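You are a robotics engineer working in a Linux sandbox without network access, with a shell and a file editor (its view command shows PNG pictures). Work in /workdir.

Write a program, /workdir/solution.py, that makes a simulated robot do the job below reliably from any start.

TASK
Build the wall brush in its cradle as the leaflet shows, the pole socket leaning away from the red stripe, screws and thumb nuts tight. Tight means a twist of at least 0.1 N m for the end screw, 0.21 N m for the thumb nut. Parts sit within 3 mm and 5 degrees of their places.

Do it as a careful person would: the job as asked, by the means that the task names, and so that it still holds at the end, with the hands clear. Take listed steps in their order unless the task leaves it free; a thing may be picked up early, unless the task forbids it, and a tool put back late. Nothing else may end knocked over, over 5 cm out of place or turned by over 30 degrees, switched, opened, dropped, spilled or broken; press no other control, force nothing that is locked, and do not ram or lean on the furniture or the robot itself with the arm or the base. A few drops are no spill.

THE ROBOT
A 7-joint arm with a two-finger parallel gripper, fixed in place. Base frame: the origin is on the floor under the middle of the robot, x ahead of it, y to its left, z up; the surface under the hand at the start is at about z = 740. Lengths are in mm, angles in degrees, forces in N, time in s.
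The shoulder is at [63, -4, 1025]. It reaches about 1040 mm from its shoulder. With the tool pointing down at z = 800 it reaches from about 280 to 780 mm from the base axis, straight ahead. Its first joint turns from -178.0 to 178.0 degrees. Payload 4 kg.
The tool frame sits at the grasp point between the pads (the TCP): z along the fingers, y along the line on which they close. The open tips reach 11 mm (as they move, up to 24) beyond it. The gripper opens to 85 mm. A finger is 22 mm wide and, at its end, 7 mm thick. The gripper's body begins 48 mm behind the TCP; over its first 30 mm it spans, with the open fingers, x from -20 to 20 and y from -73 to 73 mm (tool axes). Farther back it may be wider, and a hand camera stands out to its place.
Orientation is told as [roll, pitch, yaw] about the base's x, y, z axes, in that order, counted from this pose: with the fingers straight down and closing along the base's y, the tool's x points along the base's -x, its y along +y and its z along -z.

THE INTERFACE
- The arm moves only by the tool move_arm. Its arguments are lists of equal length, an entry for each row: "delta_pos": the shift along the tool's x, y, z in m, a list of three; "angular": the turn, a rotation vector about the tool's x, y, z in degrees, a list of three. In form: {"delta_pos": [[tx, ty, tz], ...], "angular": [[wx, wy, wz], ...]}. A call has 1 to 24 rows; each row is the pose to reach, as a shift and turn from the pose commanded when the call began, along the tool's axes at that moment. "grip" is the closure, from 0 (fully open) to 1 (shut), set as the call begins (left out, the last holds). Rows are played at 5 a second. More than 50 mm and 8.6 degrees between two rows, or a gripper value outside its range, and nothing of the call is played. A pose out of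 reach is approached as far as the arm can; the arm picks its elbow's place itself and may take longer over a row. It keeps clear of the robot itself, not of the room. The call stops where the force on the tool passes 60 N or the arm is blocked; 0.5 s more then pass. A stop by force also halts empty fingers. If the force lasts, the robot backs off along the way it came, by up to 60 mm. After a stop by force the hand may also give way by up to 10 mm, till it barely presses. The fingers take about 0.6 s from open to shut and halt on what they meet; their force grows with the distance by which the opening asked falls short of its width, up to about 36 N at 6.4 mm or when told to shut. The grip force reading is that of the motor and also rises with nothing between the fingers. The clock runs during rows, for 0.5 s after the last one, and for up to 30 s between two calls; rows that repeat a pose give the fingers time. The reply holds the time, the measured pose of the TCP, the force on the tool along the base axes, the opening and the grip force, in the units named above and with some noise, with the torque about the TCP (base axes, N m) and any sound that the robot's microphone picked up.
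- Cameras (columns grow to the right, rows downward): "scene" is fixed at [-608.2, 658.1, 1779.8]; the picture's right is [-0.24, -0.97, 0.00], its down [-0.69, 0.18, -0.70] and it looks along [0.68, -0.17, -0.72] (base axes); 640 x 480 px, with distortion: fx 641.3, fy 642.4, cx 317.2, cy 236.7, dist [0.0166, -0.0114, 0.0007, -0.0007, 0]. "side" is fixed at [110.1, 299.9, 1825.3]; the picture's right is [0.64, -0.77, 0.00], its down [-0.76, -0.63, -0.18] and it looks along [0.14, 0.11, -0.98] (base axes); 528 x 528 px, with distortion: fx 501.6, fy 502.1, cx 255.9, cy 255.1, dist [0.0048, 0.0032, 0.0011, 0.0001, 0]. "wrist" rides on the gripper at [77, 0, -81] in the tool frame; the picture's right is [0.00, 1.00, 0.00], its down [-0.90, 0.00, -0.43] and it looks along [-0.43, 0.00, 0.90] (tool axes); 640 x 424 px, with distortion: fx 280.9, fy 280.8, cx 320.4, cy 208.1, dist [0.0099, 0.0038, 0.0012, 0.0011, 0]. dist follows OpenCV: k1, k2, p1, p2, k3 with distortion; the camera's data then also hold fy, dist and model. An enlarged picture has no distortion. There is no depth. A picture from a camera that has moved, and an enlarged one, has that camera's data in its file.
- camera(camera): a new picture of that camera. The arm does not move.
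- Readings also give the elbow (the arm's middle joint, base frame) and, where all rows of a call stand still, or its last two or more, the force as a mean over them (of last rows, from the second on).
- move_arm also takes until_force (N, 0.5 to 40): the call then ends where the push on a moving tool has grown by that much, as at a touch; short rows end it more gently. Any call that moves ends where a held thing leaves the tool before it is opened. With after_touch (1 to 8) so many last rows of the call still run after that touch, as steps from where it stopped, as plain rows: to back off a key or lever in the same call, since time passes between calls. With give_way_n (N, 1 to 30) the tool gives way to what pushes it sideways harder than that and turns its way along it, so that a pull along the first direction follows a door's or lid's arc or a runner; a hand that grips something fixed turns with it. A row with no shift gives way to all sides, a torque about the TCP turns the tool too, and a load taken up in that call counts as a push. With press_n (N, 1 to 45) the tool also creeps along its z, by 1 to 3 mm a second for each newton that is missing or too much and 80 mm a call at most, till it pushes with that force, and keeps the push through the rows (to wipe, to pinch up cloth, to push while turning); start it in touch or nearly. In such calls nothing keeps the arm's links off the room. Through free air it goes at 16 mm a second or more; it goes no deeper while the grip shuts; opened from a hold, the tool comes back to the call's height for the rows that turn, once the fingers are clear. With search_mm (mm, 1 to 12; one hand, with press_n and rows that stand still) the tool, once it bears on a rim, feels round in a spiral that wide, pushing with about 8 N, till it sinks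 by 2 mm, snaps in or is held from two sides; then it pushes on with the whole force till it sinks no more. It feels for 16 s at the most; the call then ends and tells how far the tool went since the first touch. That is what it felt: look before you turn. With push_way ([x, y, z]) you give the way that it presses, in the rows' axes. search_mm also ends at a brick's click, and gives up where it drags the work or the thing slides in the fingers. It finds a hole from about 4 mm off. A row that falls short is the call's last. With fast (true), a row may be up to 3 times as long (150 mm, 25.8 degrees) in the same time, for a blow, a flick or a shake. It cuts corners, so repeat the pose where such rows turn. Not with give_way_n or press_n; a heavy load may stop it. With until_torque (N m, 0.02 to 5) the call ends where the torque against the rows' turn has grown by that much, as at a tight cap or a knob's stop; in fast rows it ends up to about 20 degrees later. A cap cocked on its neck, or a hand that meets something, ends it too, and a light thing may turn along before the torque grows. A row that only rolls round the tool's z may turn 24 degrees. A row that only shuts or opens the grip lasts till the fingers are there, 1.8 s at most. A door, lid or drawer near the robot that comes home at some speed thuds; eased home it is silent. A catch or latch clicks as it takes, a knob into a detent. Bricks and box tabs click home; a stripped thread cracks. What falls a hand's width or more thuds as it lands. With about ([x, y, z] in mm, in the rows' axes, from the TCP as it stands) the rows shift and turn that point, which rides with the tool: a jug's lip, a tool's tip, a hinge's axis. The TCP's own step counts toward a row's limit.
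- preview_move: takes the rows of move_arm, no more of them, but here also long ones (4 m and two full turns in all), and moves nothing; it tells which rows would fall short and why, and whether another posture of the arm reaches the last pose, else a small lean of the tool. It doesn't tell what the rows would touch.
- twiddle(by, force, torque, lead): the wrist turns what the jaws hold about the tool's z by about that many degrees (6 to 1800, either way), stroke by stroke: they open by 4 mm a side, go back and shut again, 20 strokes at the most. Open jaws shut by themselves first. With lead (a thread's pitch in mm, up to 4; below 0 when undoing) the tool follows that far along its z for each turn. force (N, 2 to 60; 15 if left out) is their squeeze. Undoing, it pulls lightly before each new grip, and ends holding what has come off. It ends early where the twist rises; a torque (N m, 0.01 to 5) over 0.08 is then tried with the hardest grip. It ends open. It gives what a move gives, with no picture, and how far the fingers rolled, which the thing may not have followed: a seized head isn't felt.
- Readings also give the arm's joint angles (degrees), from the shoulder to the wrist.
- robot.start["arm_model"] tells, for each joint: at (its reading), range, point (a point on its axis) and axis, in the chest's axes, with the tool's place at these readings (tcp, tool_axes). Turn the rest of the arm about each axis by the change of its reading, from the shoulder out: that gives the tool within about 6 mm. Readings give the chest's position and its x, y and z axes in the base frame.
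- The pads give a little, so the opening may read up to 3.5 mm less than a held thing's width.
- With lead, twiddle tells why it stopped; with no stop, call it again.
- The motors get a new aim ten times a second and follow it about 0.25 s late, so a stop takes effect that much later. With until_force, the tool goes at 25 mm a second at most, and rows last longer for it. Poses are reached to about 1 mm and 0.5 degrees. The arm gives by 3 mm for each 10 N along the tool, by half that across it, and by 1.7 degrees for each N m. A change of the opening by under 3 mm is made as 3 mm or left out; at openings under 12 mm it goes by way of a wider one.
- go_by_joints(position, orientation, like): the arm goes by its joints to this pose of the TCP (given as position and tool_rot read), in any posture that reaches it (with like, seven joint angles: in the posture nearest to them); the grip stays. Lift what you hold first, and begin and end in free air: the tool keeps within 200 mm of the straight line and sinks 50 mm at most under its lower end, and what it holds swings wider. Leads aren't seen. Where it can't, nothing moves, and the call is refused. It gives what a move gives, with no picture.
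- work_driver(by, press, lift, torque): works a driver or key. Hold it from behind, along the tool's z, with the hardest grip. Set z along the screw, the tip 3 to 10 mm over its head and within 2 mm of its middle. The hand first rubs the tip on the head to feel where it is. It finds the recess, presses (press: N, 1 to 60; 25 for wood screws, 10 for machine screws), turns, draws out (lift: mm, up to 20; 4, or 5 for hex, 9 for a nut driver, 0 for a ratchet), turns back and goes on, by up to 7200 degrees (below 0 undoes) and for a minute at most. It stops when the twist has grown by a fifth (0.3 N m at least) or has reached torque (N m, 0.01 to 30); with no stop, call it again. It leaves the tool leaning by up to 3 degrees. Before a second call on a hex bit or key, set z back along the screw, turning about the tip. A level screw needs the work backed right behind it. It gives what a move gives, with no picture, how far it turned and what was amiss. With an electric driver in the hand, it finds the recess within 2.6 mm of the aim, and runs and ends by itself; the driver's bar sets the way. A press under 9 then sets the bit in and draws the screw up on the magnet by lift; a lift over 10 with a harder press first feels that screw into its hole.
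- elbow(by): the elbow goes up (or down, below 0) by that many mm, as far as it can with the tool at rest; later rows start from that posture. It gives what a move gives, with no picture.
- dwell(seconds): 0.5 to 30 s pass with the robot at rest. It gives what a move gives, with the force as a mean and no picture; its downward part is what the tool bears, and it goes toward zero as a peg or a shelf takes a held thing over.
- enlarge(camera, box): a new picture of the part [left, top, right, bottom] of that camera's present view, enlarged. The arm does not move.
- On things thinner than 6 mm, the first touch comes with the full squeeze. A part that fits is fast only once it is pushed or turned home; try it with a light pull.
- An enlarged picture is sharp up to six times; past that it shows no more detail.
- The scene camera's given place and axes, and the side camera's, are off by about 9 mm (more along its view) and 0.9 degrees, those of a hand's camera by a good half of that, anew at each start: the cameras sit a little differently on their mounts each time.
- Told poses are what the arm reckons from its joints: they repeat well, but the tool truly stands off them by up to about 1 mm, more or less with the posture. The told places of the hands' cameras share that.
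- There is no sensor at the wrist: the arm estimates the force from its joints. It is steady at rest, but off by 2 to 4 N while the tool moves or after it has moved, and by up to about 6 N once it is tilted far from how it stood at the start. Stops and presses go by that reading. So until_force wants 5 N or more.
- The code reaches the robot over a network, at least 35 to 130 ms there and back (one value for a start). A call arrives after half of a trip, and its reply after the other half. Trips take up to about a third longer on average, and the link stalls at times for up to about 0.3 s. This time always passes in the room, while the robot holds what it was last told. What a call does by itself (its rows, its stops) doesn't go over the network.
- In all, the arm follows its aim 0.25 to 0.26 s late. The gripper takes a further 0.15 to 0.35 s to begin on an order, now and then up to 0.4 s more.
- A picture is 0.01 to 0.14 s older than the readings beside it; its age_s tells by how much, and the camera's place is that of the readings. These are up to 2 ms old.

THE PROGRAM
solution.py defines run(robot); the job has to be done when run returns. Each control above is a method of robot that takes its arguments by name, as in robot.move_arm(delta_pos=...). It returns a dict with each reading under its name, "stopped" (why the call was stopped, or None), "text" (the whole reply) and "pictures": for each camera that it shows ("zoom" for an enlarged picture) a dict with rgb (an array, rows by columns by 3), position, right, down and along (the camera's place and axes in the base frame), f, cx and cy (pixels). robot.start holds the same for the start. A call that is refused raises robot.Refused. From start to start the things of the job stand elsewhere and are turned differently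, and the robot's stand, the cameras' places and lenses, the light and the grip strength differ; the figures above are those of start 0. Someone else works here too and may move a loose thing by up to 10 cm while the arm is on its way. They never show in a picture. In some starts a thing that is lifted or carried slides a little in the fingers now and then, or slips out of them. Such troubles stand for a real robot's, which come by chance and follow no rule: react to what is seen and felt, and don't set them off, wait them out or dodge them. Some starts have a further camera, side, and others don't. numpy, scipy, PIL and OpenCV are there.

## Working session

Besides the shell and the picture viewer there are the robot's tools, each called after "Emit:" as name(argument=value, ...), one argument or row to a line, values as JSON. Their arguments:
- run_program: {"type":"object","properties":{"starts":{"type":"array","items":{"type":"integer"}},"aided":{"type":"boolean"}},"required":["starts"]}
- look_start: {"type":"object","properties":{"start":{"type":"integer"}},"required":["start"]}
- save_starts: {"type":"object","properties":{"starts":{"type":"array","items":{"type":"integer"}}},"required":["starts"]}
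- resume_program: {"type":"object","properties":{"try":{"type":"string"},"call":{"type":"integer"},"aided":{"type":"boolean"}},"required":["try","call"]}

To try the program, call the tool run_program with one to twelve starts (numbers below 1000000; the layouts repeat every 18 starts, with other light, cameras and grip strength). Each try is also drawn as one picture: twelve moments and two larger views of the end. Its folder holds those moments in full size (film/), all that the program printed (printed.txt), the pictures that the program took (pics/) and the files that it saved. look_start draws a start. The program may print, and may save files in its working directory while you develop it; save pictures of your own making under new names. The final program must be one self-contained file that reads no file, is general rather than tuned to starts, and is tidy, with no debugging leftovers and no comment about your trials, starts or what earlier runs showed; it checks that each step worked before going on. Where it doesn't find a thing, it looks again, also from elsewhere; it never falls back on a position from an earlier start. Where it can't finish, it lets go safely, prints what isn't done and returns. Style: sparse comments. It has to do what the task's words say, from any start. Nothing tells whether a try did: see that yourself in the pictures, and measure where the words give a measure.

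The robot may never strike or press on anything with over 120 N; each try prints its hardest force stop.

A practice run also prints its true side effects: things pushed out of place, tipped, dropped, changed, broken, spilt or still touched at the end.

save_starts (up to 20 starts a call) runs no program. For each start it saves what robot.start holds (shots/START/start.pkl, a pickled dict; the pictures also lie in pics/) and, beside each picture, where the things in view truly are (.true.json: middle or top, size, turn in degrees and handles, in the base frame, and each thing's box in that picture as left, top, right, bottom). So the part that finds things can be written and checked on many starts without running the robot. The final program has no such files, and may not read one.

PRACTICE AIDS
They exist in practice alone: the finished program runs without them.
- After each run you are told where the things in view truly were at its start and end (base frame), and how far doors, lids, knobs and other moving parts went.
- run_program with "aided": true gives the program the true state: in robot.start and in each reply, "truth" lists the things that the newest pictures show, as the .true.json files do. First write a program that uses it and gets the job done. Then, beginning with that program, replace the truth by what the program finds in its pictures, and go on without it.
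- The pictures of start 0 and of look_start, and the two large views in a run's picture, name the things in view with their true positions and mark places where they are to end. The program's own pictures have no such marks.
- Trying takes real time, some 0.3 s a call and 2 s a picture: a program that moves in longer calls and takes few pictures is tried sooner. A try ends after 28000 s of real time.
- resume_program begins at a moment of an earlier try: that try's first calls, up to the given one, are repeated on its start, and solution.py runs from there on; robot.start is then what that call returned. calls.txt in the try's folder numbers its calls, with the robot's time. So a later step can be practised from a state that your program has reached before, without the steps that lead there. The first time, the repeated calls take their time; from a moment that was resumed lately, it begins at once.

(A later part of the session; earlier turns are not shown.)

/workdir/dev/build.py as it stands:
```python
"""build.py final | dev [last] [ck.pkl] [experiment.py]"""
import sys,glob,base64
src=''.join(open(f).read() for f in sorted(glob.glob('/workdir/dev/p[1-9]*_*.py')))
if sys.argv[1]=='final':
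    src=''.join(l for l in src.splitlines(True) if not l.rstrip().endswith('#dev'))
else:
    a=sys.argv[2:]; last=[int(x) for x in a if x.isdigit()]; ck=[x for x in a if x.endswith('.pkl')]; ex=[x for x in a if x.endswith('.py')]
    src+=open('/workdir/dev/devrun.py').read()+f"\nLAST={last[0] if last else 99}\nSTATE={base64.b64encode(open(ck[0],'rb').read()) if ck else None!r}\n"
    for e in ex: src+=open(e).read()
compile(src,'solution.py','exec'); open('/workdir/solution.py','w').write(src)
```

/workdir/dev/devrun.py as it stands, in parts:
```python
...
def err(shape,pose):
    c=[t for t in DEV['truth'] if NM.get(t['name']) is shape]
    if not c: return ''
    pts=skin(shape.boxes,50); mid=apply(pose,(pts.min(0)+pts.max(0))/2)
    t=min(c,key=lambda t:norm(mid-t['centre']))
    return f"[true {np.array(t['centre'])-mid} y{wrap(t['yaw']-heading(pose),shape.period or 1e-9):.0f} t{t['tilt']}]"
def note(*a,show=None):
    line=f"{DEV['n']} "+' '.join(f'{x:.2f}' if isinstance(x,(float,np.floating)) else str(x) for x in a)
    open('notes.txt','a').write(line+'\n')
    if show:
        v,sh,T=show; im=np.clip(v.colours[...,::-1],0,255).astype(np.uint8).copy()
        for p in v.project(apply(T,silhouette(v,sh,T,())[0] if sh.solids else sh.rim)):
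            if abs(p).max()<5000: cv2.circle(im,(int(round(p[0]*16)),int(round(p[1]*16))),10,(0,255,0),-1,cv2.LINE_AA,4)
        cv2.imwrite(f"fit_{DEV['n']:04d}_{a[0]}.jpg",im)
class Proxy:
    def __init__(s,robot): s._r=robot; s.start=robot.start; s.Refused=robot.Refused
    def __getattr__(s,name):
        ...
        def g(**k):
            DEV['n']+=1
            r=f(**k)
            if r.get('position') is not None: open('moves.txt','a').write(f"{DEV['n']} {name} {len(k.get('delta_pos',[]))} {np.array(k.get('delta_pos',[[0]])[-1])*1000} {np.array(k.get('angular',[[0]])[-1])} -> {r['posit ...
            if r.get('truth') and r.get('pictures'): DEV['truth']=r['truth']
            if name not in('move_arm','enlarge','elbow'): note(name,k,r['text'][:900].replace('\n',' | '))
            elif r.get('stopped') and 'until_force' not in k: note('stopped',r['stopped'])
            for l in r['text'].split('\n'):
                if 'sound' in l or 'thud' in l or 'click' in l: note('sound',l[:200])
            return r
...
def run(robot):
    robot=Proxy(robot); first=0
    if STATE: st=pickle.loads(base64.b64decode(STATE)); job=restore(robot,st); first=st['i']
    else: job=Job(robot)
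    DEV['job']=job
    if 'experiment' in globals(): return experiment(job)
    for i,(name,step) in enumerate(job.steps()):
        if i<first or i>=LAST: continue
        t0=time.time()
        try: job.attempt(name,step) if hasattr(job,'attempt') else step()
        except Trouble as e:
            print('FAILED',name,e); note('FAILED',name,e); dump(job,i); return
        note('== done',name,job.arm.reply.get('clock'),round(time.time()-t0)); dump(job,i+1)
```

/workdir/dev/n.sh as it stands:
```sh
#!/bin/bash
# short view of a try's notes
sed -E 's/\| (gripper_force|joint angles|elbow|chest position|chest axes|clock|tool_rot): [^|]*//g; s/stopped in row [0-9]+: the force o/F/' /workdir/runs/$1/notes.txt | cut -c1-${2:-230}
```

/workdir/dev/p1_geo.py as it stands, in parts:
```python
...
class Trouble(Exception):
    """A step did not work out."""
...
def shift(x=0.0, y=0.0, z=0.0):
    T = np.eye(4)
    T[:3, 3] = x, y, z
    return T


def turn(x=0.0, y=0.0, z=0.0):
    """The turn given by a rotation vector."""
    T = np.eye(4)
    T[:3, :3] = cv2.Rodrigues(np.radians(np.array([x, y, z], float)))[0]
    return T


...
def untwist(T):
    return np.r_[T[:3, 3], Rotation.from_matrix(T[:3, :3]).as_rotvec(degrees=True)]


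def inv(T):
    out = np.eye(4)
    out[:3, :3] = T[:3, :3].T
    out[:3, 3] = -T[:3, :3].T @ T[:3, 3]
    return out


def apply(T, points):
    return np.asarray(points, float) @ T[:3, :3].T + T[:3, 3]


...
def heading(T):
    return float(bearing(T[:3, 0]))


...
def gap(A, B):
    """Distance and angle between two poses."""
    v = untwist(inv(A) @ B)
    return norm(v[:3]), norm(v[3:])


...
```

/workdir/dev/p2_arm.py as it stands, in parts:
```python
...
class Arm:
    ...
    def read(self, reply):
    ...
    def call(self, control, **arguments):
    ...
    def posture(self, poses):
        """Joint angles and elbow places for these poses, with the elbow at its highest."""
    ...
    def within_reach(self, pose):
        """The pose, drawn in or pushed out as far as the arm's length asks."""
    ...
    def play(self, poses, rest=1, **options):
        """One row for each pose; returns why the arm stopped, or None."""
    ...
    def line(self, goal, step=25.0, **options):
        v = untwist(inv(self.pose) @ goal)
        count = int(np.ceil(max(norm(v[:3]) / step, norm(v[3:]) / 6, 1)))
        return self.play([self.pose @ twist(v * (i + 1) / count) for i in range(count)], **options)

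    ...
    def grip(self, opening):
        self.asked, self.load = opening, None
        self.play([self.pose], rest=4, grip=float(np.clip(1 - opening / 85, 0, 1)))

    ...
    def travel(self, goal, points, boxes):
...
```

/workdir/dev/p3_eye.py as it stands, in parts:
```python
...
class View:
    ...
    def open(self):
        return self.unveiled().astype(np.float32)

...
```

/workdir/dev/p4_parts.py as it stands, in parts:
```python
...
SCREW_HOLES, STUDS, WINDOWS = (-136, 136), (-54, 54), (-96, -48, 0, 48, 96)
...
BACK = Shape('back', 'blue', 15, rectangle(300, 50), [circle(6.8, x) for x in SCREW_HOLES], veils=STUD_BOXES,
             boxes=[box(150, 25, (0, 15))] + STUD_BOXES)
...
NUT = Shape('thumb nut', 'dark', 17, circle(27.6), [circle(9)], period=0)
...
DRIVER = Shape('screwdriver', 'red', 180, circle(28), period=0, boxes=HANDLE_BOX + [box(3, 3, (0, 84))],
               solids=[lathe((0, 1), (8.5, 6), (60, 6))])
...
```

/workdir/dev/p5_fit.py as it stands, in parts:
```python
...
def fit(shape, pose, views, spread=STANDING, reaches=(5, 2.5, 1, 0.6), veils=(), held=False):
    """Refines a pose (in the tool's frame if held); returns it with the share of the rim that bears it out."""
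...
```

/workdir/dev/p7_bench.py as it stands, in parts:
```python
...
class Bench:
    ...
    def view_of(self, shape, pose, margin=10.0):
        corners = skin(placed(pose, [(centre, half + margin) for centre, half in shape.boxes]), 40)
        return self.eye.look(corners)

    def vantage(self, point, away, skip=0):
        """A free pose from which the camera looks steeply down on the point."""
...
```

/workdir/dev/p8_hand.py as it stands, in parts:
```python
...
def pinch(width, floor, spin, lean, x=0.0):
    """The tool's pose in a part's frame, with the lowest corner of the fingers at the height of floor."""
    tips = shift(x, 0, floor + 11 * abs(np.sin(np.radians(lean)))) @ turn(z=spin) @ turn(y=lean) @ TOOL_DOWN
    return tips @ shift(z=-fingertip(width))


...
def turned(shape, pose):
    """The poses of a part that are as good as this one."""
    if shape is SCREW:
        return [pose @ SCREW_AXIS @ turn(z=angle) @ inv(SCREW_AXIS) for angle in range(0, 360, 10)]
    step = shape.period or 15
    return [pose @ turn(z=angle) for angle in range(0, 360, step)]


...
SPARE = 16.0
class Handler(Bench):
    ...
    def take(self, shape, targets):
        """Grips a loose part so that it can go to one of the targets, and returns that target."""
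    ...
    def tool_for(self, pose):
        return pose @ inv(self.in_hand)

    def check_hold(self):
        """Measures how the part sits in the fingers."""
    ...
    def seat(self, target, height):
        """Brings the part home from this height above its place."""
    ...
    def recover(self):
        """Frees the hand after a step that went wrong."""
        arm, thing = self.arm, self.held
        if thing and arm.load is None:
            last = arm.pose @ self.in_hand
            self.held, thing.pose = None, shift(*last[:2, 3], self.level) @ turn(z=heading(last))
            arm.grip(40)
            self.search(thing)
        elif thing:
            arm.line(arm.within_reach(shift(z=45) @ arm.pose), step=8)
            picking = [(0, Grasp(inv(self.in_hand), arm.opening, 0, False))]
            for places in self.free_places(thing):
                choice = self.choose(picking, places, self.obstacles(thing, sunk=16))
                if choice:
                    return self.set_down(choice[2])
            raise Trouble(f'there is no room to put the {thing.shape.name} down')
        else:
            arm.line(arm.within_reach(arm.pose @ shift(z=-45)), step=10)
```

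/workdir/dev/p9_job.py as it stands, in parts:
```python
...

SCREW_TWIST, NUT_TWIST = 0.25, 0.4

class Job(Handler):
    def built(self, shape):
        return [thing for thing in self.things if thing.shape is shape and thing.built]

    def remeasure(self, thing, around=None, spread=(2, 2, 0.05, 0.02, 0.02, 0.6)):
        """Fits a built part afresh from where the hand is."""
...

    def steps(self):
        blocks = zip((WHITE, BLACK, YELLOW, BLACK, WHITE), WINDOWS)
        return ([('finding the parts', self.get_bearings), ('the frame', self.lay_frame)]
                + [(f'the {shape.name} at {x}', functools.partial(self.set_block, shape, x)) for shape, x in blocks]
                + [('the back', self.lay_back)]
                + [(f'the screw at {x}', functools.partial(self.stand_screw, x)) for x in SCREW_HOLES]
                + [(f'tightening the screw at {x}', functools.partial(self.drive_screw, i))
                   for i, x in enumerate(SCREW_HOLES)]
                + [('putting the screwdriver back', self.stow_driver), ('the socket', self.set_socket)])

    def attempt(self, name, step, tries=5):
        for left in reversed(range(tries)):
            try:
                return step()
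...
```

```bash
cd /workdir; dev/n.sh 019_start17 500 | sed 's/{.by[^}]*}//; s/| contact_force[^|]*| mean force[^|]*//' | tail -24; cat runs/019_start17/printed.txt
```

```text
516 end 0.35 [ 0.5 -0.   0.8  0.2 -0.  75. ] 42.00 None
518 twiddle  clock: 1317.0 | position: [464.9, 253.4, 849.1] | moment: [0.01, 0.15, -0.13] | gripper_width: 41.2 | fingers rolled: 75.0 | strokes: 2
518 end 0.35 [ 0.3 -0.5 -0.2 -0.1  0.1 74.9] 41.20 None
520 twiddle  clock: 1326.1 | position: [465.5, 254.4, 848.5] | moment: [-0.13, 0.15, -0.2] | gripper_width: 42.0 | fingers rolled: 75.0 | strokes: 2
520 end 0.35 [ 0.3  0.6  0.4 -0.1 -0.3 75.1] 42.00 None
522 twiddle  clock: 1340.3 | position: [464.6, 254.4, 848.8] | moment: [0.04, 0.43, -0.02] | gripper_width: 41.2 | fingers rolled: 2.0 | strokes: 2 | stopped: the twist at the wrist rose to the torque asked for
522 end 0.35 [ 1.1  0.2  0.1 -0.2  0.5 13.6] 41.20 the twist at the wrist rose to the torque asked for
523 total 2177.00
524 nut [{'name': 'thumb nut', 'centre': [606.0, -177.0, 749.0], 'size': [28.0, 28.0, 17.0], 'yaw': 130.0, 'tilt': 0, 'foot_top_z': [740.0, 757.0]}, {'name': 'thumb nut', 'centre': [465.0, 254.0, 824.0], 'size': [28.0, 28.0, 17.0], 'yaw': 149.0, 'tilt': 0, 'foot_top_z': [815.0, 832.0]}]
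525 twiddle  clock: 1354.2 | position: [465.6, 253.5, 849.7] | moment: [-0.09, 0.09, -0.01] | gripper_width: 42.3 | fingers rolled: 11.0 | strokes: 2 | stopped: the twist at the wrist rose to the torque asked for
525 end 0.35 [-0.3 -0.1 -0.8 -0.6 -0.2 17.6] 42.30 the twist at the wrist rose to the torque asked for
527 twiddle  clock: 1368.5 | position: [464.3, 255.4, 848.5] | moment: [-0.13, 0.14, -0.23] | gripper_width: 42.3 | fingers rolled: 2.0 | strokes: 2 | stopped: the twist at the wrist rose to the torque asked for
527 end 0.35 [ 1.8  0.8  0.4 -0.1 -0.1 18.8] 42.30 the twist at the wrist rose to the torque asked for
529 twiddle  clock: 1383.1 | position: [465.5, 253.9, 849.4] | moment: [-0.09, 0.22, -0.24] | gripper_width: 42.3 | fingers rolled: 17.0 | strokes: 2 | stopped: the twist at the wrist rose to the torque asked for
529 end 0.50 [ 0.   0.2 -0.5  0.  -0.1 21. ] 42.30 the twist at the wrist rose to the torque asked for
531 twiddle  clock: 1392.5 | position: [465.6, 253.6, 848.9] | moment: [0.01, 0.32, -0.13] | gripper_width: 42.3 | fingers rolled: 75.0 | strokes: 2
531 end 0.70 [-0.2  0.   0.   0.1  0.2 75.2] 42.30 None
533 twiddle  clock: 1402.2 | position: [465.8, 253.4, 848.6] | moment: [0.02, 0.13, -0.09] | gripper_width: 42.3 | fingers rolled: 75.0 | strokes: 2
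533 end 0.90 [-0.5 -0.   0.3 -0.3 -0.6 74.8] 42.30 None
535 twiddle  clock: 1411.2 | position: [465.6, 253.7, 848.6] | moment: [0.05, 0.17, -0.07] | gripper_width: 42.3 | fingers rolled: 75.0 | strokes: 2
535 end 1.20 [-0.2  0.1  0.3 -0.1  0.  75.2] 42.30 None
537 twiddle  clock: 1420.2 | position: [465.7, 253.1, 848.9] | moment: [-0.19, 0.07, -0.08] | gripper_width: 42.3 | fingers rolled: 75.0 | strokes: 2
537 end 1.60 [-0.6 -0.3  0.   0.3  0.1 74.9] 42.30 None
539 nut [{'name': 'thumb nut', 'centre': [606.0, -177.0, 749.0], 'size': [28.0, 28.0, 17.0], 'yaw': 130.0, 'tilt': 0, 'foot_top_z': [740.0, 757.0]}, {'name': 'thumb nut', 'centre': [466.0, 255.0, 824.0], 'size': [28.0, 28.0, 17.0], 'yaw': 145.0, 'tilt': 0, 'foot_top_z': [815.0, 832.0]}]
```

```bash
cd /workdir
python3 - <<'EOF'
def sub(f,a,b,n=1):
    s=open(f).read(); assert s.count(a)>=1,(f,a); open(f,'w').write(s.replace(a,b) if n==0 else s.replace(a,b,n))
P='/workdir/dev/p9_job.py'
sub(P,"SCREW_TWIST, NUT_TWIST = 0.25, 0.4","SCREW_TWIST, NUT_TWIST = 0.25, 0.32\nNUT_START, NUT_TRAVEL, NUT_PITCH, STROKE = 30.5, 7.5, 1.25, 75.0")
sub(P,"""    def steps(self):""","""    def stroke_start(self, x):
        \"\"\"The tool's pose on a nut just started, such that a stroke from there clears the socket's tube.\"\"\"
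        nut, spin = self.built(BACK)[0].pose @ shift(x, 0, NUT_START), 55 if x < 0 else 200
        return min((nut @ pinch(28, 6, spin + side, 0) for side in (0, 180)),
                   key=lambda pose: abs(self.arm.posture(pose @ turn(z=STROKE / 2))[0][0, 6]))

    def start_nut(self, x):
        back = self.built(BACK)[0]

        def target():
            return shift(*apply(back.pose, [x, 0, NUT_START])) @ turn(z=heading(self.stroke_start(x) @ self.in_hand))

        self.take(NUT, turned(NUT, back.pose @ shift(x, 0, NUT_START)))
        self.travel(self.tool_for(shift(z=32) @ target()))
        self.check_hold()
        self.remeasure(back)
        self.seat(target(), 10)
        nut = self.held
        nut.pose, nut.built, self.held, self.arm.load = target(), True, None, None
        self.stroke(self.arm.pose, NUT_TWIST)

    def stroke(self, start, torque, by=STROKE):
        \"\"\"Turns a nut by one stroke and rolls back; returns how far it went and whether the twist rose.\"\"\"
        arm = self.arm
        reply = arm.call('twiddle', by=by, force=15, torque=torque, lead=NUT_PITCH)
        arm.asked = arm.opening
        rolled = untwist(inv(start) @ arm.pose)[5]
        arm.play([start @ turn(z=angle) for angle in np.linspace(rolled, 0, 6)[1:]])
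        return reply['fingers rolled'], 'twist' in (reply['stopped'] or '')

    def tighten_nut(self, index):
        arm, nut = self.arm, self.built(NUT)[index]
        start = self.stroke_start(STUDS[index])
        if gap(arm.pose, start)[0] > 5:
            arm.grip(28 + SPARE)
            self.travel(shift(z=35) @ start)
        arm.line(start, step=5)
        sunk, firm = 0.0, 0
        while firm < 2 and sunk < 1.5 * NUT_TRAVEL:
            rolled, rose = self.stroke(shift(z=-min(sunk, NUT_TRAVEL)) @ start, NUT_TWIST)
            sunk, firm = sunk + rolled / 360 * NUT_PITCH, firm + 1 if rose else 0
        self.stroke(shift(z=-min(sunk, NUT_TRAVEL)) @ start, NUT_TWIST + 0.15, 30)
        arm.line(shift(z=25) @ start, step=8)
        seated = shift(z=-NUT_TRAVEL) @ self.built(BACK)[0].pose @ shift(STUDS[index], 0, NUT_START)
        view = self.view_of(NUT, seated)
        pose, share = fit(NUT, seated, [view], (0.5, 0.5, 5, 0.02, 0.02, 0.02))
        note('nut', sunk, firm, share, untwist(inv(seated) @ pose), err(NUT, pose), show=(view, NUT, pose))  #dev
        if share < 0.35 or pose[2, 3] - seated[2, 3] > 2.5:
            raise Trouble('the thumb nut is not down on the socket')
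        nut.pose = seated

    def stand_back(self):
        self.travel(self.vantage(self.built(BACK)[0].place, 330))

    def steps(self):""")
sub(P,"""('the socket', self.set_socket)])""","""('the socket', self.set_socket)]
                + [step for i, x in enumerate(STUDS) for step in (
                    (f'the thumb nut at {x}', functools.partial(self.start_nut, x)),
                    (f'tightening the thumb nut at {x}', functools.partial(self.tighten_nut, i)))]
                + [('taking the hand away', self.stand_back)])""")
P='/workdir/dev/p8_hand.py'
sub(P,"""        elif thing:
            arm.line(arm.within_reach(shift(z=45) @ arm.pose), step=8)
""","""        elif thing:
            arm.line(arm.within_reach(shift(z=45) @ arm.pose), step=8)
            if thing.shape is DRIVER:
                return
""")
P='/workdir/dev/devrun.py'
sub(P,"if name not in('move_arm','enlarge','elbow'):","if name not in('move_arm','enlarge','elbow') and (name!='twiddle' or r['stopped']):")
sub(P,"note('== done',name,job.arm.reply.get('clock'),round(time.time()-t0))","note('== done',name,job.arm.robot.clock,round(time.time()-t0),round(time.process_time()))")
sub(P,"s._r=robot;","s._r=robot; s.clock=0;")
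sub(P,"            r=f(**k)\n","            r=f(**k); s.clock=r.get('clock') or s.clock\n")
EOF
python3 dev/build.py dev
```

```text
(no output)
```

Emit:
run_program(
  starts=[19,20,21,23,24,25,26,27],
  aided=true,
)

```text
start 19: the program ran to its end; ended at 1311 s after 505 calls; force stops 0; side effects: wb nut is still touched; picture: runs/020_start19/film.png
truly, at the start (base frame, mm): brush frame middle [284.0, 291.0, 758.0], turned -50.0 degrees; vinyl bristle block middle [32.0, 610.0, 764.0], turned 39.0 degrees; concrete bristle block middle [124.0, 563.0, 764.0], turned 98.0 degrees; grout bristle block middle [190.0, 618.0, 764.0], turned -47.0 degrees; concrete bristle block middle [291.0, 627.0, 764.0], turned -8.0 degrees; vinyl bristle block middle [180.0, 494.0, 764.0], turned 112.0 degrees; brush back middle [476.0, 505.0, 758.0], turned -50.0 degrees; pole socket middle [693.0, 365.0, 788.0], turned -84.0 degrees; end screw middle [310.0, 396.0, 744.0], turned 17.0 degrees; thumb nut middle [489.0, 127.0, 749.0], turned 70.0 degrees; end screw middle [393.0, 315.0, 744.0], turned -27.0 degrees; thumb nut middle [612.0, 267.0, 749.0], turned -104.0 degrees; cross screwdriver middle [591.0, 46.0, 841.0], turned 26.0 degrees; screw block middle [552.0, 198.0, 749.0], turned -45.0 degrees; tool block middle [592.0, 47.0, 775.0], turned 26.0 degrees; frame rest middle [284.0, 291.0, 746.0], turned -50.0 degrees
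truly, at the end (base frame, mm): brush frame middle [399.0, 400.0, 786.0], turned 135.0 degrees; vinyl bristle block middle [467.0, 332.0, 778.0], turned -45.0 degrees; concrete bristle block middle [433.0, 365.0, 778.0], turned -45.0 degrees; grout bristle block middle [399.0, 399.0, 778.0], turned -45.0 degrees; concrete bristle block middle [365.0, 433.0, 778.0], turned -45.0 degrees; vinyl bristle block middle [331.0, 467.0, 778.0], turned -45.0 degrees; brush back middle [399.0, 398.0, 810.0], turned 135.0 degrees; pole socket middle [410.0, 410.0, 855.0], turned -45.0 degrees; end screw middle [495.0, 304.0, 798.0], turned -108.0 degrees; thumb nut middle [357.0, 436.0, 848.0], turned 54.0 degrees; end screw middle [303.0, 496.0, 798.0], turned 120.0 degrees; thumb nut middle [361.0, 437.0, 831.0], turned -73.0 degrees; frame rest middle [284.0, 291.0, 746.0], turned -50.0 degrees; leaflet middle [544.0, 667.0, 873.0], turned -43.0 degrees; screw block middle [552.0, 198.0, 749.0], turned -45.0 degrees
the thumb nut at -54: move_arm was refused: row 1 steps farther than a row can; nothing moved
the thumb nut at -54: the thumb nut did not go home
the thumb nut at -54: the thumb nut did not go home
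the thumb nut at -54: the thumb nut did not go home
the thumb nut at -54: the thumb nut did not go home
FAILED the thumb nut at -54 the thumb nut did not go home

start 20: the program ran to its end; ended at 1229 s after 480 calls; force stops 0; side effects: wb nut is still touched; wb nut is still touched; picture: runs/020_start20/film.png
truly, at the start (base frame, mm): brush frame middle [375.0, 327.0, 758.0], turned -46.0 degrees; vinyl bristle block middle [187.0, 451.0, 764.0], turned 76.0 degrees; concrete bristle block middle [219.0, 528.0, 764.0], turned 63.0 degrees; grout bristle block middle [180.0, 625.0, 764.0], turned -88.0 degrees; concrete bristle block middle [304.0, 591.0, 764.0], turned 63.0 degrees; vinyl bristle block middle [384.0, 652.0, 764.0], turned 101.0 degrees; brush back middle [541.0, 507.0, 758.0], turned -42.0 degrees; pole socket middle [785.0, 342.0, 788.0], turned 68.0 degrees; end screw middle [654.0, 501.0, 744.0], turned 77.0 degrees; thumb nut middle [344.0, 253.0, 749.0], turned -137.0 degrees; end screw middle [487.0, 148.0, 744.0], turned 41.0 degrees; thumb nut middle [540.0, 194.0, 749.0], turned 126.0 degrees; frame rest middle [375.0, 327.0, 746.0], turned -46.0 degrees
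truly, at the end (base frame, mm): brush frame middle [471.0, 399.0, 786.0], turned -45.0 degrees; vinyl bristle block middle [538.0, 331.0, 778.0], turned -45.0 degrees; concrete bristle block middle [504.0, 365.0, 778.0], turned -45.0 degrees; grout bristle block middle [470.0, 399.0, 778.0], turned 135.0 degrees; concrete bristle block middle [436.0, 433.0, 778.0], turned -45.0 degrees; vinyl bristle block middle [402.0, 466.0, 778.0], turned -45.0 degrees; brush back middle [470.0, 398.0, 810.0], turned -45.0 degrees; pole socket middle [480.0, 409.0, 855.0], turned -44.0 degrees; end screw middle [374.0, 495.0, 798.0], turned 101.0 degrees; thumb nut middle [432.0, 435.0, 831.0], turned -21.0 degrees; end screw middle [567.0, 303.0, 798.0], turned 138.0 degrees; thumb nut middle [435.0, 431.0, 849.0], turned 124.0 degrees; frame rest middle [375.0, 327.0, 746.0], turned -46.0 degrees; screw block middle [622.0, 198.0, 749.0], turned -45.0 degrees; leaflet middle [640.0, 701.0, 873.0], turned -46.0 degrees
the thumb nut at -54: move_arm was refused: row 1 steps farther than a row can; nothing moved
the thumb nut at -54: the thumb nut did not go home
the thumb nut at -54: the thumb nut did not go home
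the thumb nut at -54: the thumb nut did not go home
the thumb nut at -54: the thumb nut did not go home
FAILED the thumb nut at -54 the thumb nut did not go home

start 21: the program ran to its end; ended at 323 s after 199 calls; force stops 0; side effects: none; picture: runs/020_start21/film.png
truly, at the start (base frame, mm): brush frame middle [399.0, 253.0, 758.0], turned -42.0 degrees; vinyl bristle block middle [309.0, 567.0, 764.0], turned -18.0 degrees; concrete bristle block middle [183.0, 538.0, 764.0], turned 14.0 degrees; grout bristle block middle [180.0, 687.0, 764.0], turned 157.0 degrees; concrete bristle block middle [315.0, 660.0, 764.0], turned 100.0 degrees; vinyl bristle block middle [270.0, 465.0, 764.0], turned -119.0 degrees; brush back middle [532.0, 466.0, 758.0], turned -46.0 degrees; pole socket middle [844.0, 345.0, 788.0], turned 44.0 degrees; end screw middle [435.0, 306.0, 744.0], turned -121.0 degrees; thumb nut middle [589.0, 133.0, 749.0], turned 78.0 degrees; end screw middle [712.0, 223.0, 744.0], turned 124.0 degrees; thumb nut middle [699.0, 312.0, 749.0], turned 125.0 degrees; cross screwdriver middle [707.0, 74.0, 841.0], turned 55.0 degrees; tool block middle [708.0, 75.0, 775.0], turned 55.0 degrees; screw block middle [622.0, 198.0, 749.0], turned -45.0 degrees; frame rest middle [399.0, 253.0, 746.0], turned -42.0 degrees
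truly, at the end (base frame, mm): brush frame middle [469.0, 399.0, 786.0], turned -45.0 degrees; vinyl bristle block middle [537.0, 331.0, 778.0], turned -45.0 degrees; concrete bristle block middle [503.0, 366.0, 778.0], turned -45.0 degrees; grout bristle block middle [468.0, 399.0, 778.0], turned 135.0 degrees; concrete bristle block middle [435.0, 433.0, 778.0], turned -45.0 degrees; vinyl bristle block middle [401.0, 468.0, 778.0], turned 135.0 degrees; brush back middle [532.0, 466.0, 758.0], turned -46.0 degrees; pole socket middle [844.0, 345.0, 788.0], turned 44.0 degrees; end screw middle [436.0, 305.0, 744.0], turned -61.0 degrees; thumb nut middle [589.0, 133.0, 749.0], turned 78.0 degrees; end screw middle [712.0, 223.0, 744.0], turned 124.0 degrees; thumb nut middle [699.0, 312.0, 749.0], turned 125.0 degrees; screw block middle [622.0, 198.0, 749.0], turned -45.0 degrees; frame rest middle [400.0, 253.0, 746.0], turned -42.0 degrees; cross screwdriver middle [707.0, 74.0, 841.0], turned 55.0 degrees; tool block middle [708.0, 75.0, 775.0], turned 55.0 degrees
the back: the back cannot be reached
the back: the back cannot be reached
the back: the back cannot be reached
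the back: the back cannot be reached
the back: the back cannot be reached
FAILED the back the back cannot be reached

start 23: the program ran to its end; ended at 323 s after 203 calls; force stops 0; side effects: none; picture: runs/020_start23/film.png
truly, at the start (base frame, mm): brush frame middle [325.0, 412.0, 757.0], turned 122.0 degrees; vinyl bristle block middle [68.0, 643.0, 764.0], turned 150.0 degrees; concrete bristle block middle [157.0, 553.0, 764.0], turned 117.0 degrees; grout bristle block middle [336.0, 664.0, 764.0], turned 52.0 degrees; concrete bristle block middle [524.0, 666.0, 764.0], turned 165.0 degrees; vinyl bristle block middle [246.0, 704.0, 764.0], turned -99.0 degrees; brush back middle [519.0, 573.0, 758.0], turned 135.0 degrees; pole socket middle [772.0, 427.0, 788.0], turned 179.0 degrees; end screw middle [521.0, 253.0, 744.0], turned -3.0 degrees; thumb nut middle [542.0, 173.0, 749.0], turned 71.0 degrees; end screw middle [436.0, 259.0, 744.0], turned 28.0 degrees; thumb nut middle [574.0, 228.0, 749.0], turned -37.0 degrees; cross screwdriver middle [675.0, 146.0, 841.0], turned 67.0 degrees; tool block middle [675.0, 147.0, 775.0], turned 67.0 degrees; screw block middle [622.0, 269.0, 749.0], turned -45.0 degrees
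truly, at the end (base frame, mm): brush frame middle [469.0, 470.0, 786.0], turned -45.0 degrees; vinyl bristle block middle [536.0, 402.0, 778.0], turned 135.0 degrees; concrete bristle block middle [502.0, 436.0, 778.0], turned -45.0 degrees; grout bristle block middle [469.0, 470.0, 778.0], turned -45.0 degrees; concrete bristle block middle [435.0, 505.0, 778.0], turned 135.0 degrees; vinyl bristle block middle [401.0, 538.0, 778.0], turned 135.0 degrees; brush back middle [519.0, 573.0, 758.0], turned 135.0 degrees; pole socket middle [772.0, 427.0, 788.0], turned 179.0 degrees; end screw middle [521.0, 253.0, 744.0], turned -3.0 degrees; thumb nut middle [542.0, 173.0, 749.0], turned 71.0 degrees; end screw middle [437.0, 259.0, 744.0], turned -32.0 degrees; thumb nut middle [574.0, 228.0, 749.0], turned -37.0 degrees; screw block middle [622.0, 269.0, 749.0], turned -45.0 degrees; frame rest middle [354.0, 387.0, 746.0], turned -32.0 degrees; cross screwdriver middle [675.0, 146.0, 841.0], turned 67.0 degrees; tool block middle [675.0, 147.0, 775.0], turned 67.0 degrees
the back: the back cannot be reached
the back: the back cannot be reached
the back: the back cannot be reached
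the back: the back cannot be reached
the back: the back cannot be reached
FAILED the back the back cannot be reached

start 24: the program ran to its end; ended at 1261 s after 532 calls; force stops 0; side effects: wb nut is still touched; wb nut is still touched; picture: runs/020_start24/film.png
truly, at the start (base frame, mm): brush frame middle [272.0, 343.0, 758.0], turned -45.0 degrees; vinyl bristle block middle [171.0, 549.0, 764.0], turned 115.0 degrees; concrete bristle block middle [272.0, 441.0, 764.0], turned 146.0 degrees; grout bristle block middle [112.0, 804.0, 764.0], turned -151.0 degrees; concrete bristle block middle [-52.0, 635.0, 764.0], turned 164.0 degrees; vinyl bristle block middle [88.0, 526.0, 764.0], turned -91.0 degrees; brush back middle [471.0, 514.0, 758.0], turned -59.0 degrees; pole socket middle [631.0, 326.0, 788.0], turned 9.0 degrees; end screw middle [518.0, 77.0, 744.0], turned -66.0 degrees; thumb nut middle [194.0, 330.0, 749.0], turned 115.0 degrees; end screw middle [485.0, 135.0, 744.0], turned 67.0 degrees; thumb nut middle [440.0, 237.0, 749.0], turned -118.0 degrees; frame rest middle [272.0, 343.0, 746.0], turned -45.0 degrees
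truly, at the end (base frame, mm): brush frame middle [364.0, 434.0, 786.0], turned 135.0 degrees; concrete bristle block middle [330.0, 468.0, 778.0], turned 135.0 degrees; grout bristle block middle [364.0, 434.0, 778.0], turned 135.0 degrees; concrete bristle block middle [398.0, 399.0, 778.0], turned 134.0 degrees; vinyl bristle block middle [431.0, 366.0, 778.0], turned 135.0 degrees; brush back middle [363.0, 435.0, 810.0], turned 135.0 degrees; pole socket middle [374.0, 445.0, 855.0], turned -45.0 degrees; end screw middle [460.0, 337.0, 798.0], turned 87.0 degrees; thumb nut middle [326.0, 473.0, 831.0], turned 117.0 degrees; end screw middle [268.0, 530.0, 798.0], turned 110.0 degrees; thumb nut middle [320.0, 472.0, 848.0], turned -125.0 degrees; frame rest middle [272.0, 343.0, 746.0], turned -45.0 degrees; leaflet middle [597.0, 660.0, 873.0], turned -45.0 degrees; screw block middle [516.0, 233.0, 749.0], turned -45.0 degrees
the thumb nut at -54: move_arm was refused: row 1 steps farther than a row can; nothing moved
the thumb nut at -54: the thumb nut did not go home
the thumb nut at -54: the thumb nut did not go home
the thumb nut at -54: the thumb nut did not go home
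the thumb nut at -54: the thumb nut did not go home
FAILED the thumb nut at -54 the thumb nut did not go home

start 25: the program ran to its end; ended at 1685 s after 493 calls; force stops 0; side effects: wb tools pz is still touched; picture: runs/020_start25/film.png
truly, at the start (base frame, mm): brush frame middle [327.0, 211.0, 752.0], turned 134.0 degrees; vinyl bristle block middle [222.0, 550.0, 764.0], turned 137.0 degrees; concrete bristle block middle [330.0, 533.0, 764.0], turned -129.0 degrees; grout bristle block middle [369.0, 653.0, 764.0], turned -56.0 degrees; concrete bristle block middle [118.0, 496.0, 764.0], turned -84.0 degrees; vinyl bristle block middle [301.0, 607.0, 764.0], turned 26.0 degrees; brush back middle [520.0, 438.0, 758.0], turned 118.0 degrees; pole socket middle [787.0, 172.0, 788.0], turned -125.0 degrees; end screw middle [704.0, 327.0, 744.0], turned 161.0 degrees; thumb nut middle [478.0, 72.0, 749.0], turned 48.0 degrees; end screw middle [545.0, 49.0, 744.0], turned -127.0 degrees; thumb nut middle [677.0, 227.0, 749.0], turned 58.0 degrees; cross screwdriver middle [708.0, 11.0, 841.0], turned 66.0 degrees; screw block middle [622.0, 127.0, 749.0], turned -45.0 degrees; tool block middle [708.0, 12.0, 775.0], turned 66.0 degrees; frame rest middle [378.0, 237.0, 746.0], turned -45.0 degrees
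truly, at the end (base frame, mm): brush frame middle [471.0, 328.0, 786.0], turned -45.0 degrees; vinyl bristle block middle [538.0, 260.0, 778.0], turned -45.0 degrees; concrete bristle block middle [437.0, 362.0, 778.0], turned 135.0 degrees; grout bristle block middle [470.0, 328.0, 778.0], turned 135.0 degrees; concrete bristle block middle [504.0, 294.0, 778.0], turned 135.0 degrees; vinyl bristle block middle [403.0, 396.0, 778.0], turned -45.0 degrees; brush back middle [470.0, 328.0, 810.0], turned -45.0 degrees; pole socket middle [787.0, 172.0, 788.0], turned -125.0 degrees; end screw middle [375.0, 425.0, 798.0], turned 3.0 degrees; thumb nut middle [478.0, 72.0, 749.0], turned 48.0 degrees; end screw middle [566.0, 232.0, 803.0], turned -100.0 degrees; thumb nut middle [677.0, 227.0, 749.0], turned 58.0 degrees; cross screwdriver middle [375.0, 412.0, 929.0], turned -144.0 degrees; frame rest middle [378.0, 237.0, 746.0], turned -45.0 degrees; leaflet middle [686.0, 592.0, 873.0], turned -58.0 degrees
the yellow block at 0: the bristles missed the window
the screw at -136: it slipped from the fingers
tightening the screw at -136: the screw did not come tight
tightening the screw at -136: the screw did not come tight
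tightening the screw at -136: the screw did not come tight
tightening the screw at -136: the screw did not come tight
tightening the screw at -136: the screw did not come tight
FAILED tightening the screw at -136 the screw did not come tight

start 26: the program ran to its end; ended at 1652 s after 691 calls; force stops 0; side effects: none; picture: runs/020_start26/film.png
truly, at the start (base frame, mm): brush frame middle [259.0, 294.0, 754.0], turned -45.0 degrees; vinyl bristle block middle [288.0, 668.0, 764.0], turned -117.0 degrees; concrete bristle block middle [125.0, 539.0, 764.0], turned 174.0 degrees; grout bristle block middle [175.0, 478.0, 764.0], turned -11.0 degrees; concrete bristle block middle [212.0, 715.0, 764.0], turned 171.0 degrees; vinyl bristle block middle [24.0, 632.0, 764.0], turned 99.0 degrees; brush back middle [435.0, 526.0, 758.0], turned -47.0 degrees; pole socket middle [595.0, 306.0, 788.0], turned 126.0 degrees; end screw middle [440.0, 606.0, 744.0], turned -103.0 degrees; thumb nut middle [489.0, 165.0, 749.0], turned -14.0 degrees; end screw middle [491.0, 39.0, 744.0], turned -167.0 degrees; thumb nut middle [289.0, 412.0, 749.0], turned 137.0 degrees; frame rest middle [272.0, 343.0, 746.0], turned -45.0 degrees
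truly, at the end (base frame, mm): brush frame middle [364.0, 435.0, 786.0], turned -45.0 degrees; vinyl bristle block middle [296.0, 504.0, 778.0], turned 135.0 degrees; concrete bristle block middle [330.0, 470.0, 778.0], turned 135.0 degrees; grout bristle block middle [364.0, 436.0, 778.0], turned -45.0 degrees; concrete bristle block middle [397.0, 401.0, 778.0], turned 134.0 degrees; brush back middle [363.0, 436.0, 810.0], turned 134.0 degrees; pole socket middle [374.0, 447.0, 855.0], turned -46.0 degrees; end screw middle [268.0, 532.0, 798.0], turned 120.0 degrees; thumb nut middle [401.0, 398.0, 831.0], turned 66.0 degrees; end screw middle [459.0, 339.0, 798.0], turned 128.0 degrees; thumb nut middle [325.0, 475.0, 824.0], turned -95.0 degrees; cross screwdriver middle [612.0, 81.0, 841.0], turned 18.0 degrees; tool block middle [614.0, 81.0, 775.0], turned 18.0 degrees; screw block middle [516.0, 233.0, 749.0], turned -45.0 degrees
the thumb nut at 54: move_arm was refused: row 1 steps farther than a row can; nothing moved
the thumb nut at 54: no thumb nut was found
the thumb nut at 54: no thumb nut was found
the thumb nut at 54: no thumb nut was found
the thumb nut at 54: no thumb nut was found
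FAILED the thumb nut at 54 no thumb nut was found

start 27: the program ran to its end; ended at 2573 s after 488 calls; force stops 0; side effects: wb tools pz is still touched; picture: runs/020_start27/film.png
truly, at the start (base frame, mm): brush frame middle [368.0, 371.0, 756.0], turned 0.0 degrees; vinyl bristle block middle [219.0, 463.0, 764.0], turned 104.0 degrees; concrete bristle block middle [150.0, 504.0, 764.0], turned 57.0 degrees; grout bristle block middle [169.0, 761.0, 764.0], turned 159.0 degrees; concrete bristle block middle [289.0, 747.0, 764.0], turned -43.0 degrees; vinyl bristle block middle [134.0, 620.0, 764.0], turned 35.0 degrees; brush back middle [450.0, 591.0, 758.0], turned 130.0 degrees; pole socket middle [779.0, 317.0, 788.0], turned 14.0 degrees; end screw middle [665.0, 285.0, 744.0], turned -116.0 degrees; thumb nut middle [511.0, 181.0, 749.0], turned 108.0 degrees; end screw middle [537.0, 147.0, 744.0], turned 34.0 degrees; thumb nut middle [483.0, 255.0, 749.0], turned 131.0 degrees; frame rest middle [343.0, 343.0, 746.0], turned -45.0 degrees; screw block middle [587.0, 233.0, 749.0], turned -45.0 degrees; cross screwdriver middle [706.0, 104.0, 841.0], turned 33.0 degrees
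truly, at the end (base frame, mm): brush frame middle [434.0, 435.0, 786.0], turned 135.0 degrees; vinyl bristle block middle [366.0, 502.0, 778.0], turned -45.0 degrees; concrete bristle block middle [400.0, 469.0, 778.0], turned 135.0 degrees; grout bristle block middle [434.0, 435.0, 778.0], turned 135.0 degrees; concrete bristle block middle [468.0, 401.0, 778.0], turned -45.0 degrees; vinyl bristle block middle [502.0, 368.0, 778.0], turned -45.0 degrees; brush back middle [435.0, 434.0, 810.0], turned -45.0 degrees; pole socket middle [779.0, 317.0, 788.0], turned 14.0 degrees; end screw middle [338.0, 530.0, 799.0], turned -27.0 degrees; thumb nut middle [511.0, 181.0, 749.0], turned 108.0 degrees; end screw middle [531.0, 339.0, 803.0], turned -70.0 degrees; thumb nut middle [483.0, 255.0, 749.0], turned 131.0 degrees; cross screwdriver middle [336.0, 534.0, 933.0], turned 151.0 degrees; frame rest middle [343.0, 343.0, 746.0], turned -45.0 degrees; leaflet middle [647.0, 656.0, 873.0], turned -55.0 degrees
tightening the screw at -136: the screw did not come tight
tightening the screw at -136: the screw did not come tight
tightening the screw at -136: the screw did not come tight
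tightening the screw at -136: the screw did not come tight
tightening the screw at -136: the screw did not come tight
FAILED tightening the screw at -136 the screw did not come tight
```

```bash
cd /workdir; ls; ls dev; wc -l dev/p*.py
```

```text
dev
pics
runs
shots
solution.py
start0
base0.py
build.py
cal0.py
cal1.npy
devrun.py
e1.py
e2.py
e3.py
e4.py
ev1.py
ev2.py
ex1.py
ex2.py
ex3.py
ex4.py
lay.py
load.py
mont.py
n.sh
off.py
p1_geo.py
p2_arm.py
p3_eye.py
p4_parts.py
p5_fit.py
p6_chart.py
p7_bench.py
p8_hand.py
p9_job.py
tr.py
tri.py
  189 dev/p1_geo.py
  218 dev/p2_arm.py
  104 dev/p3_eye.py
   91 dev/p4_parts.py
  220 dev/p5_fit.py
  103 dev/p6_chart.py
  170 dev/p7_bench.py
  275 dev/p8_hand.py
  238 dev/p9_job.py
 1608 total
```

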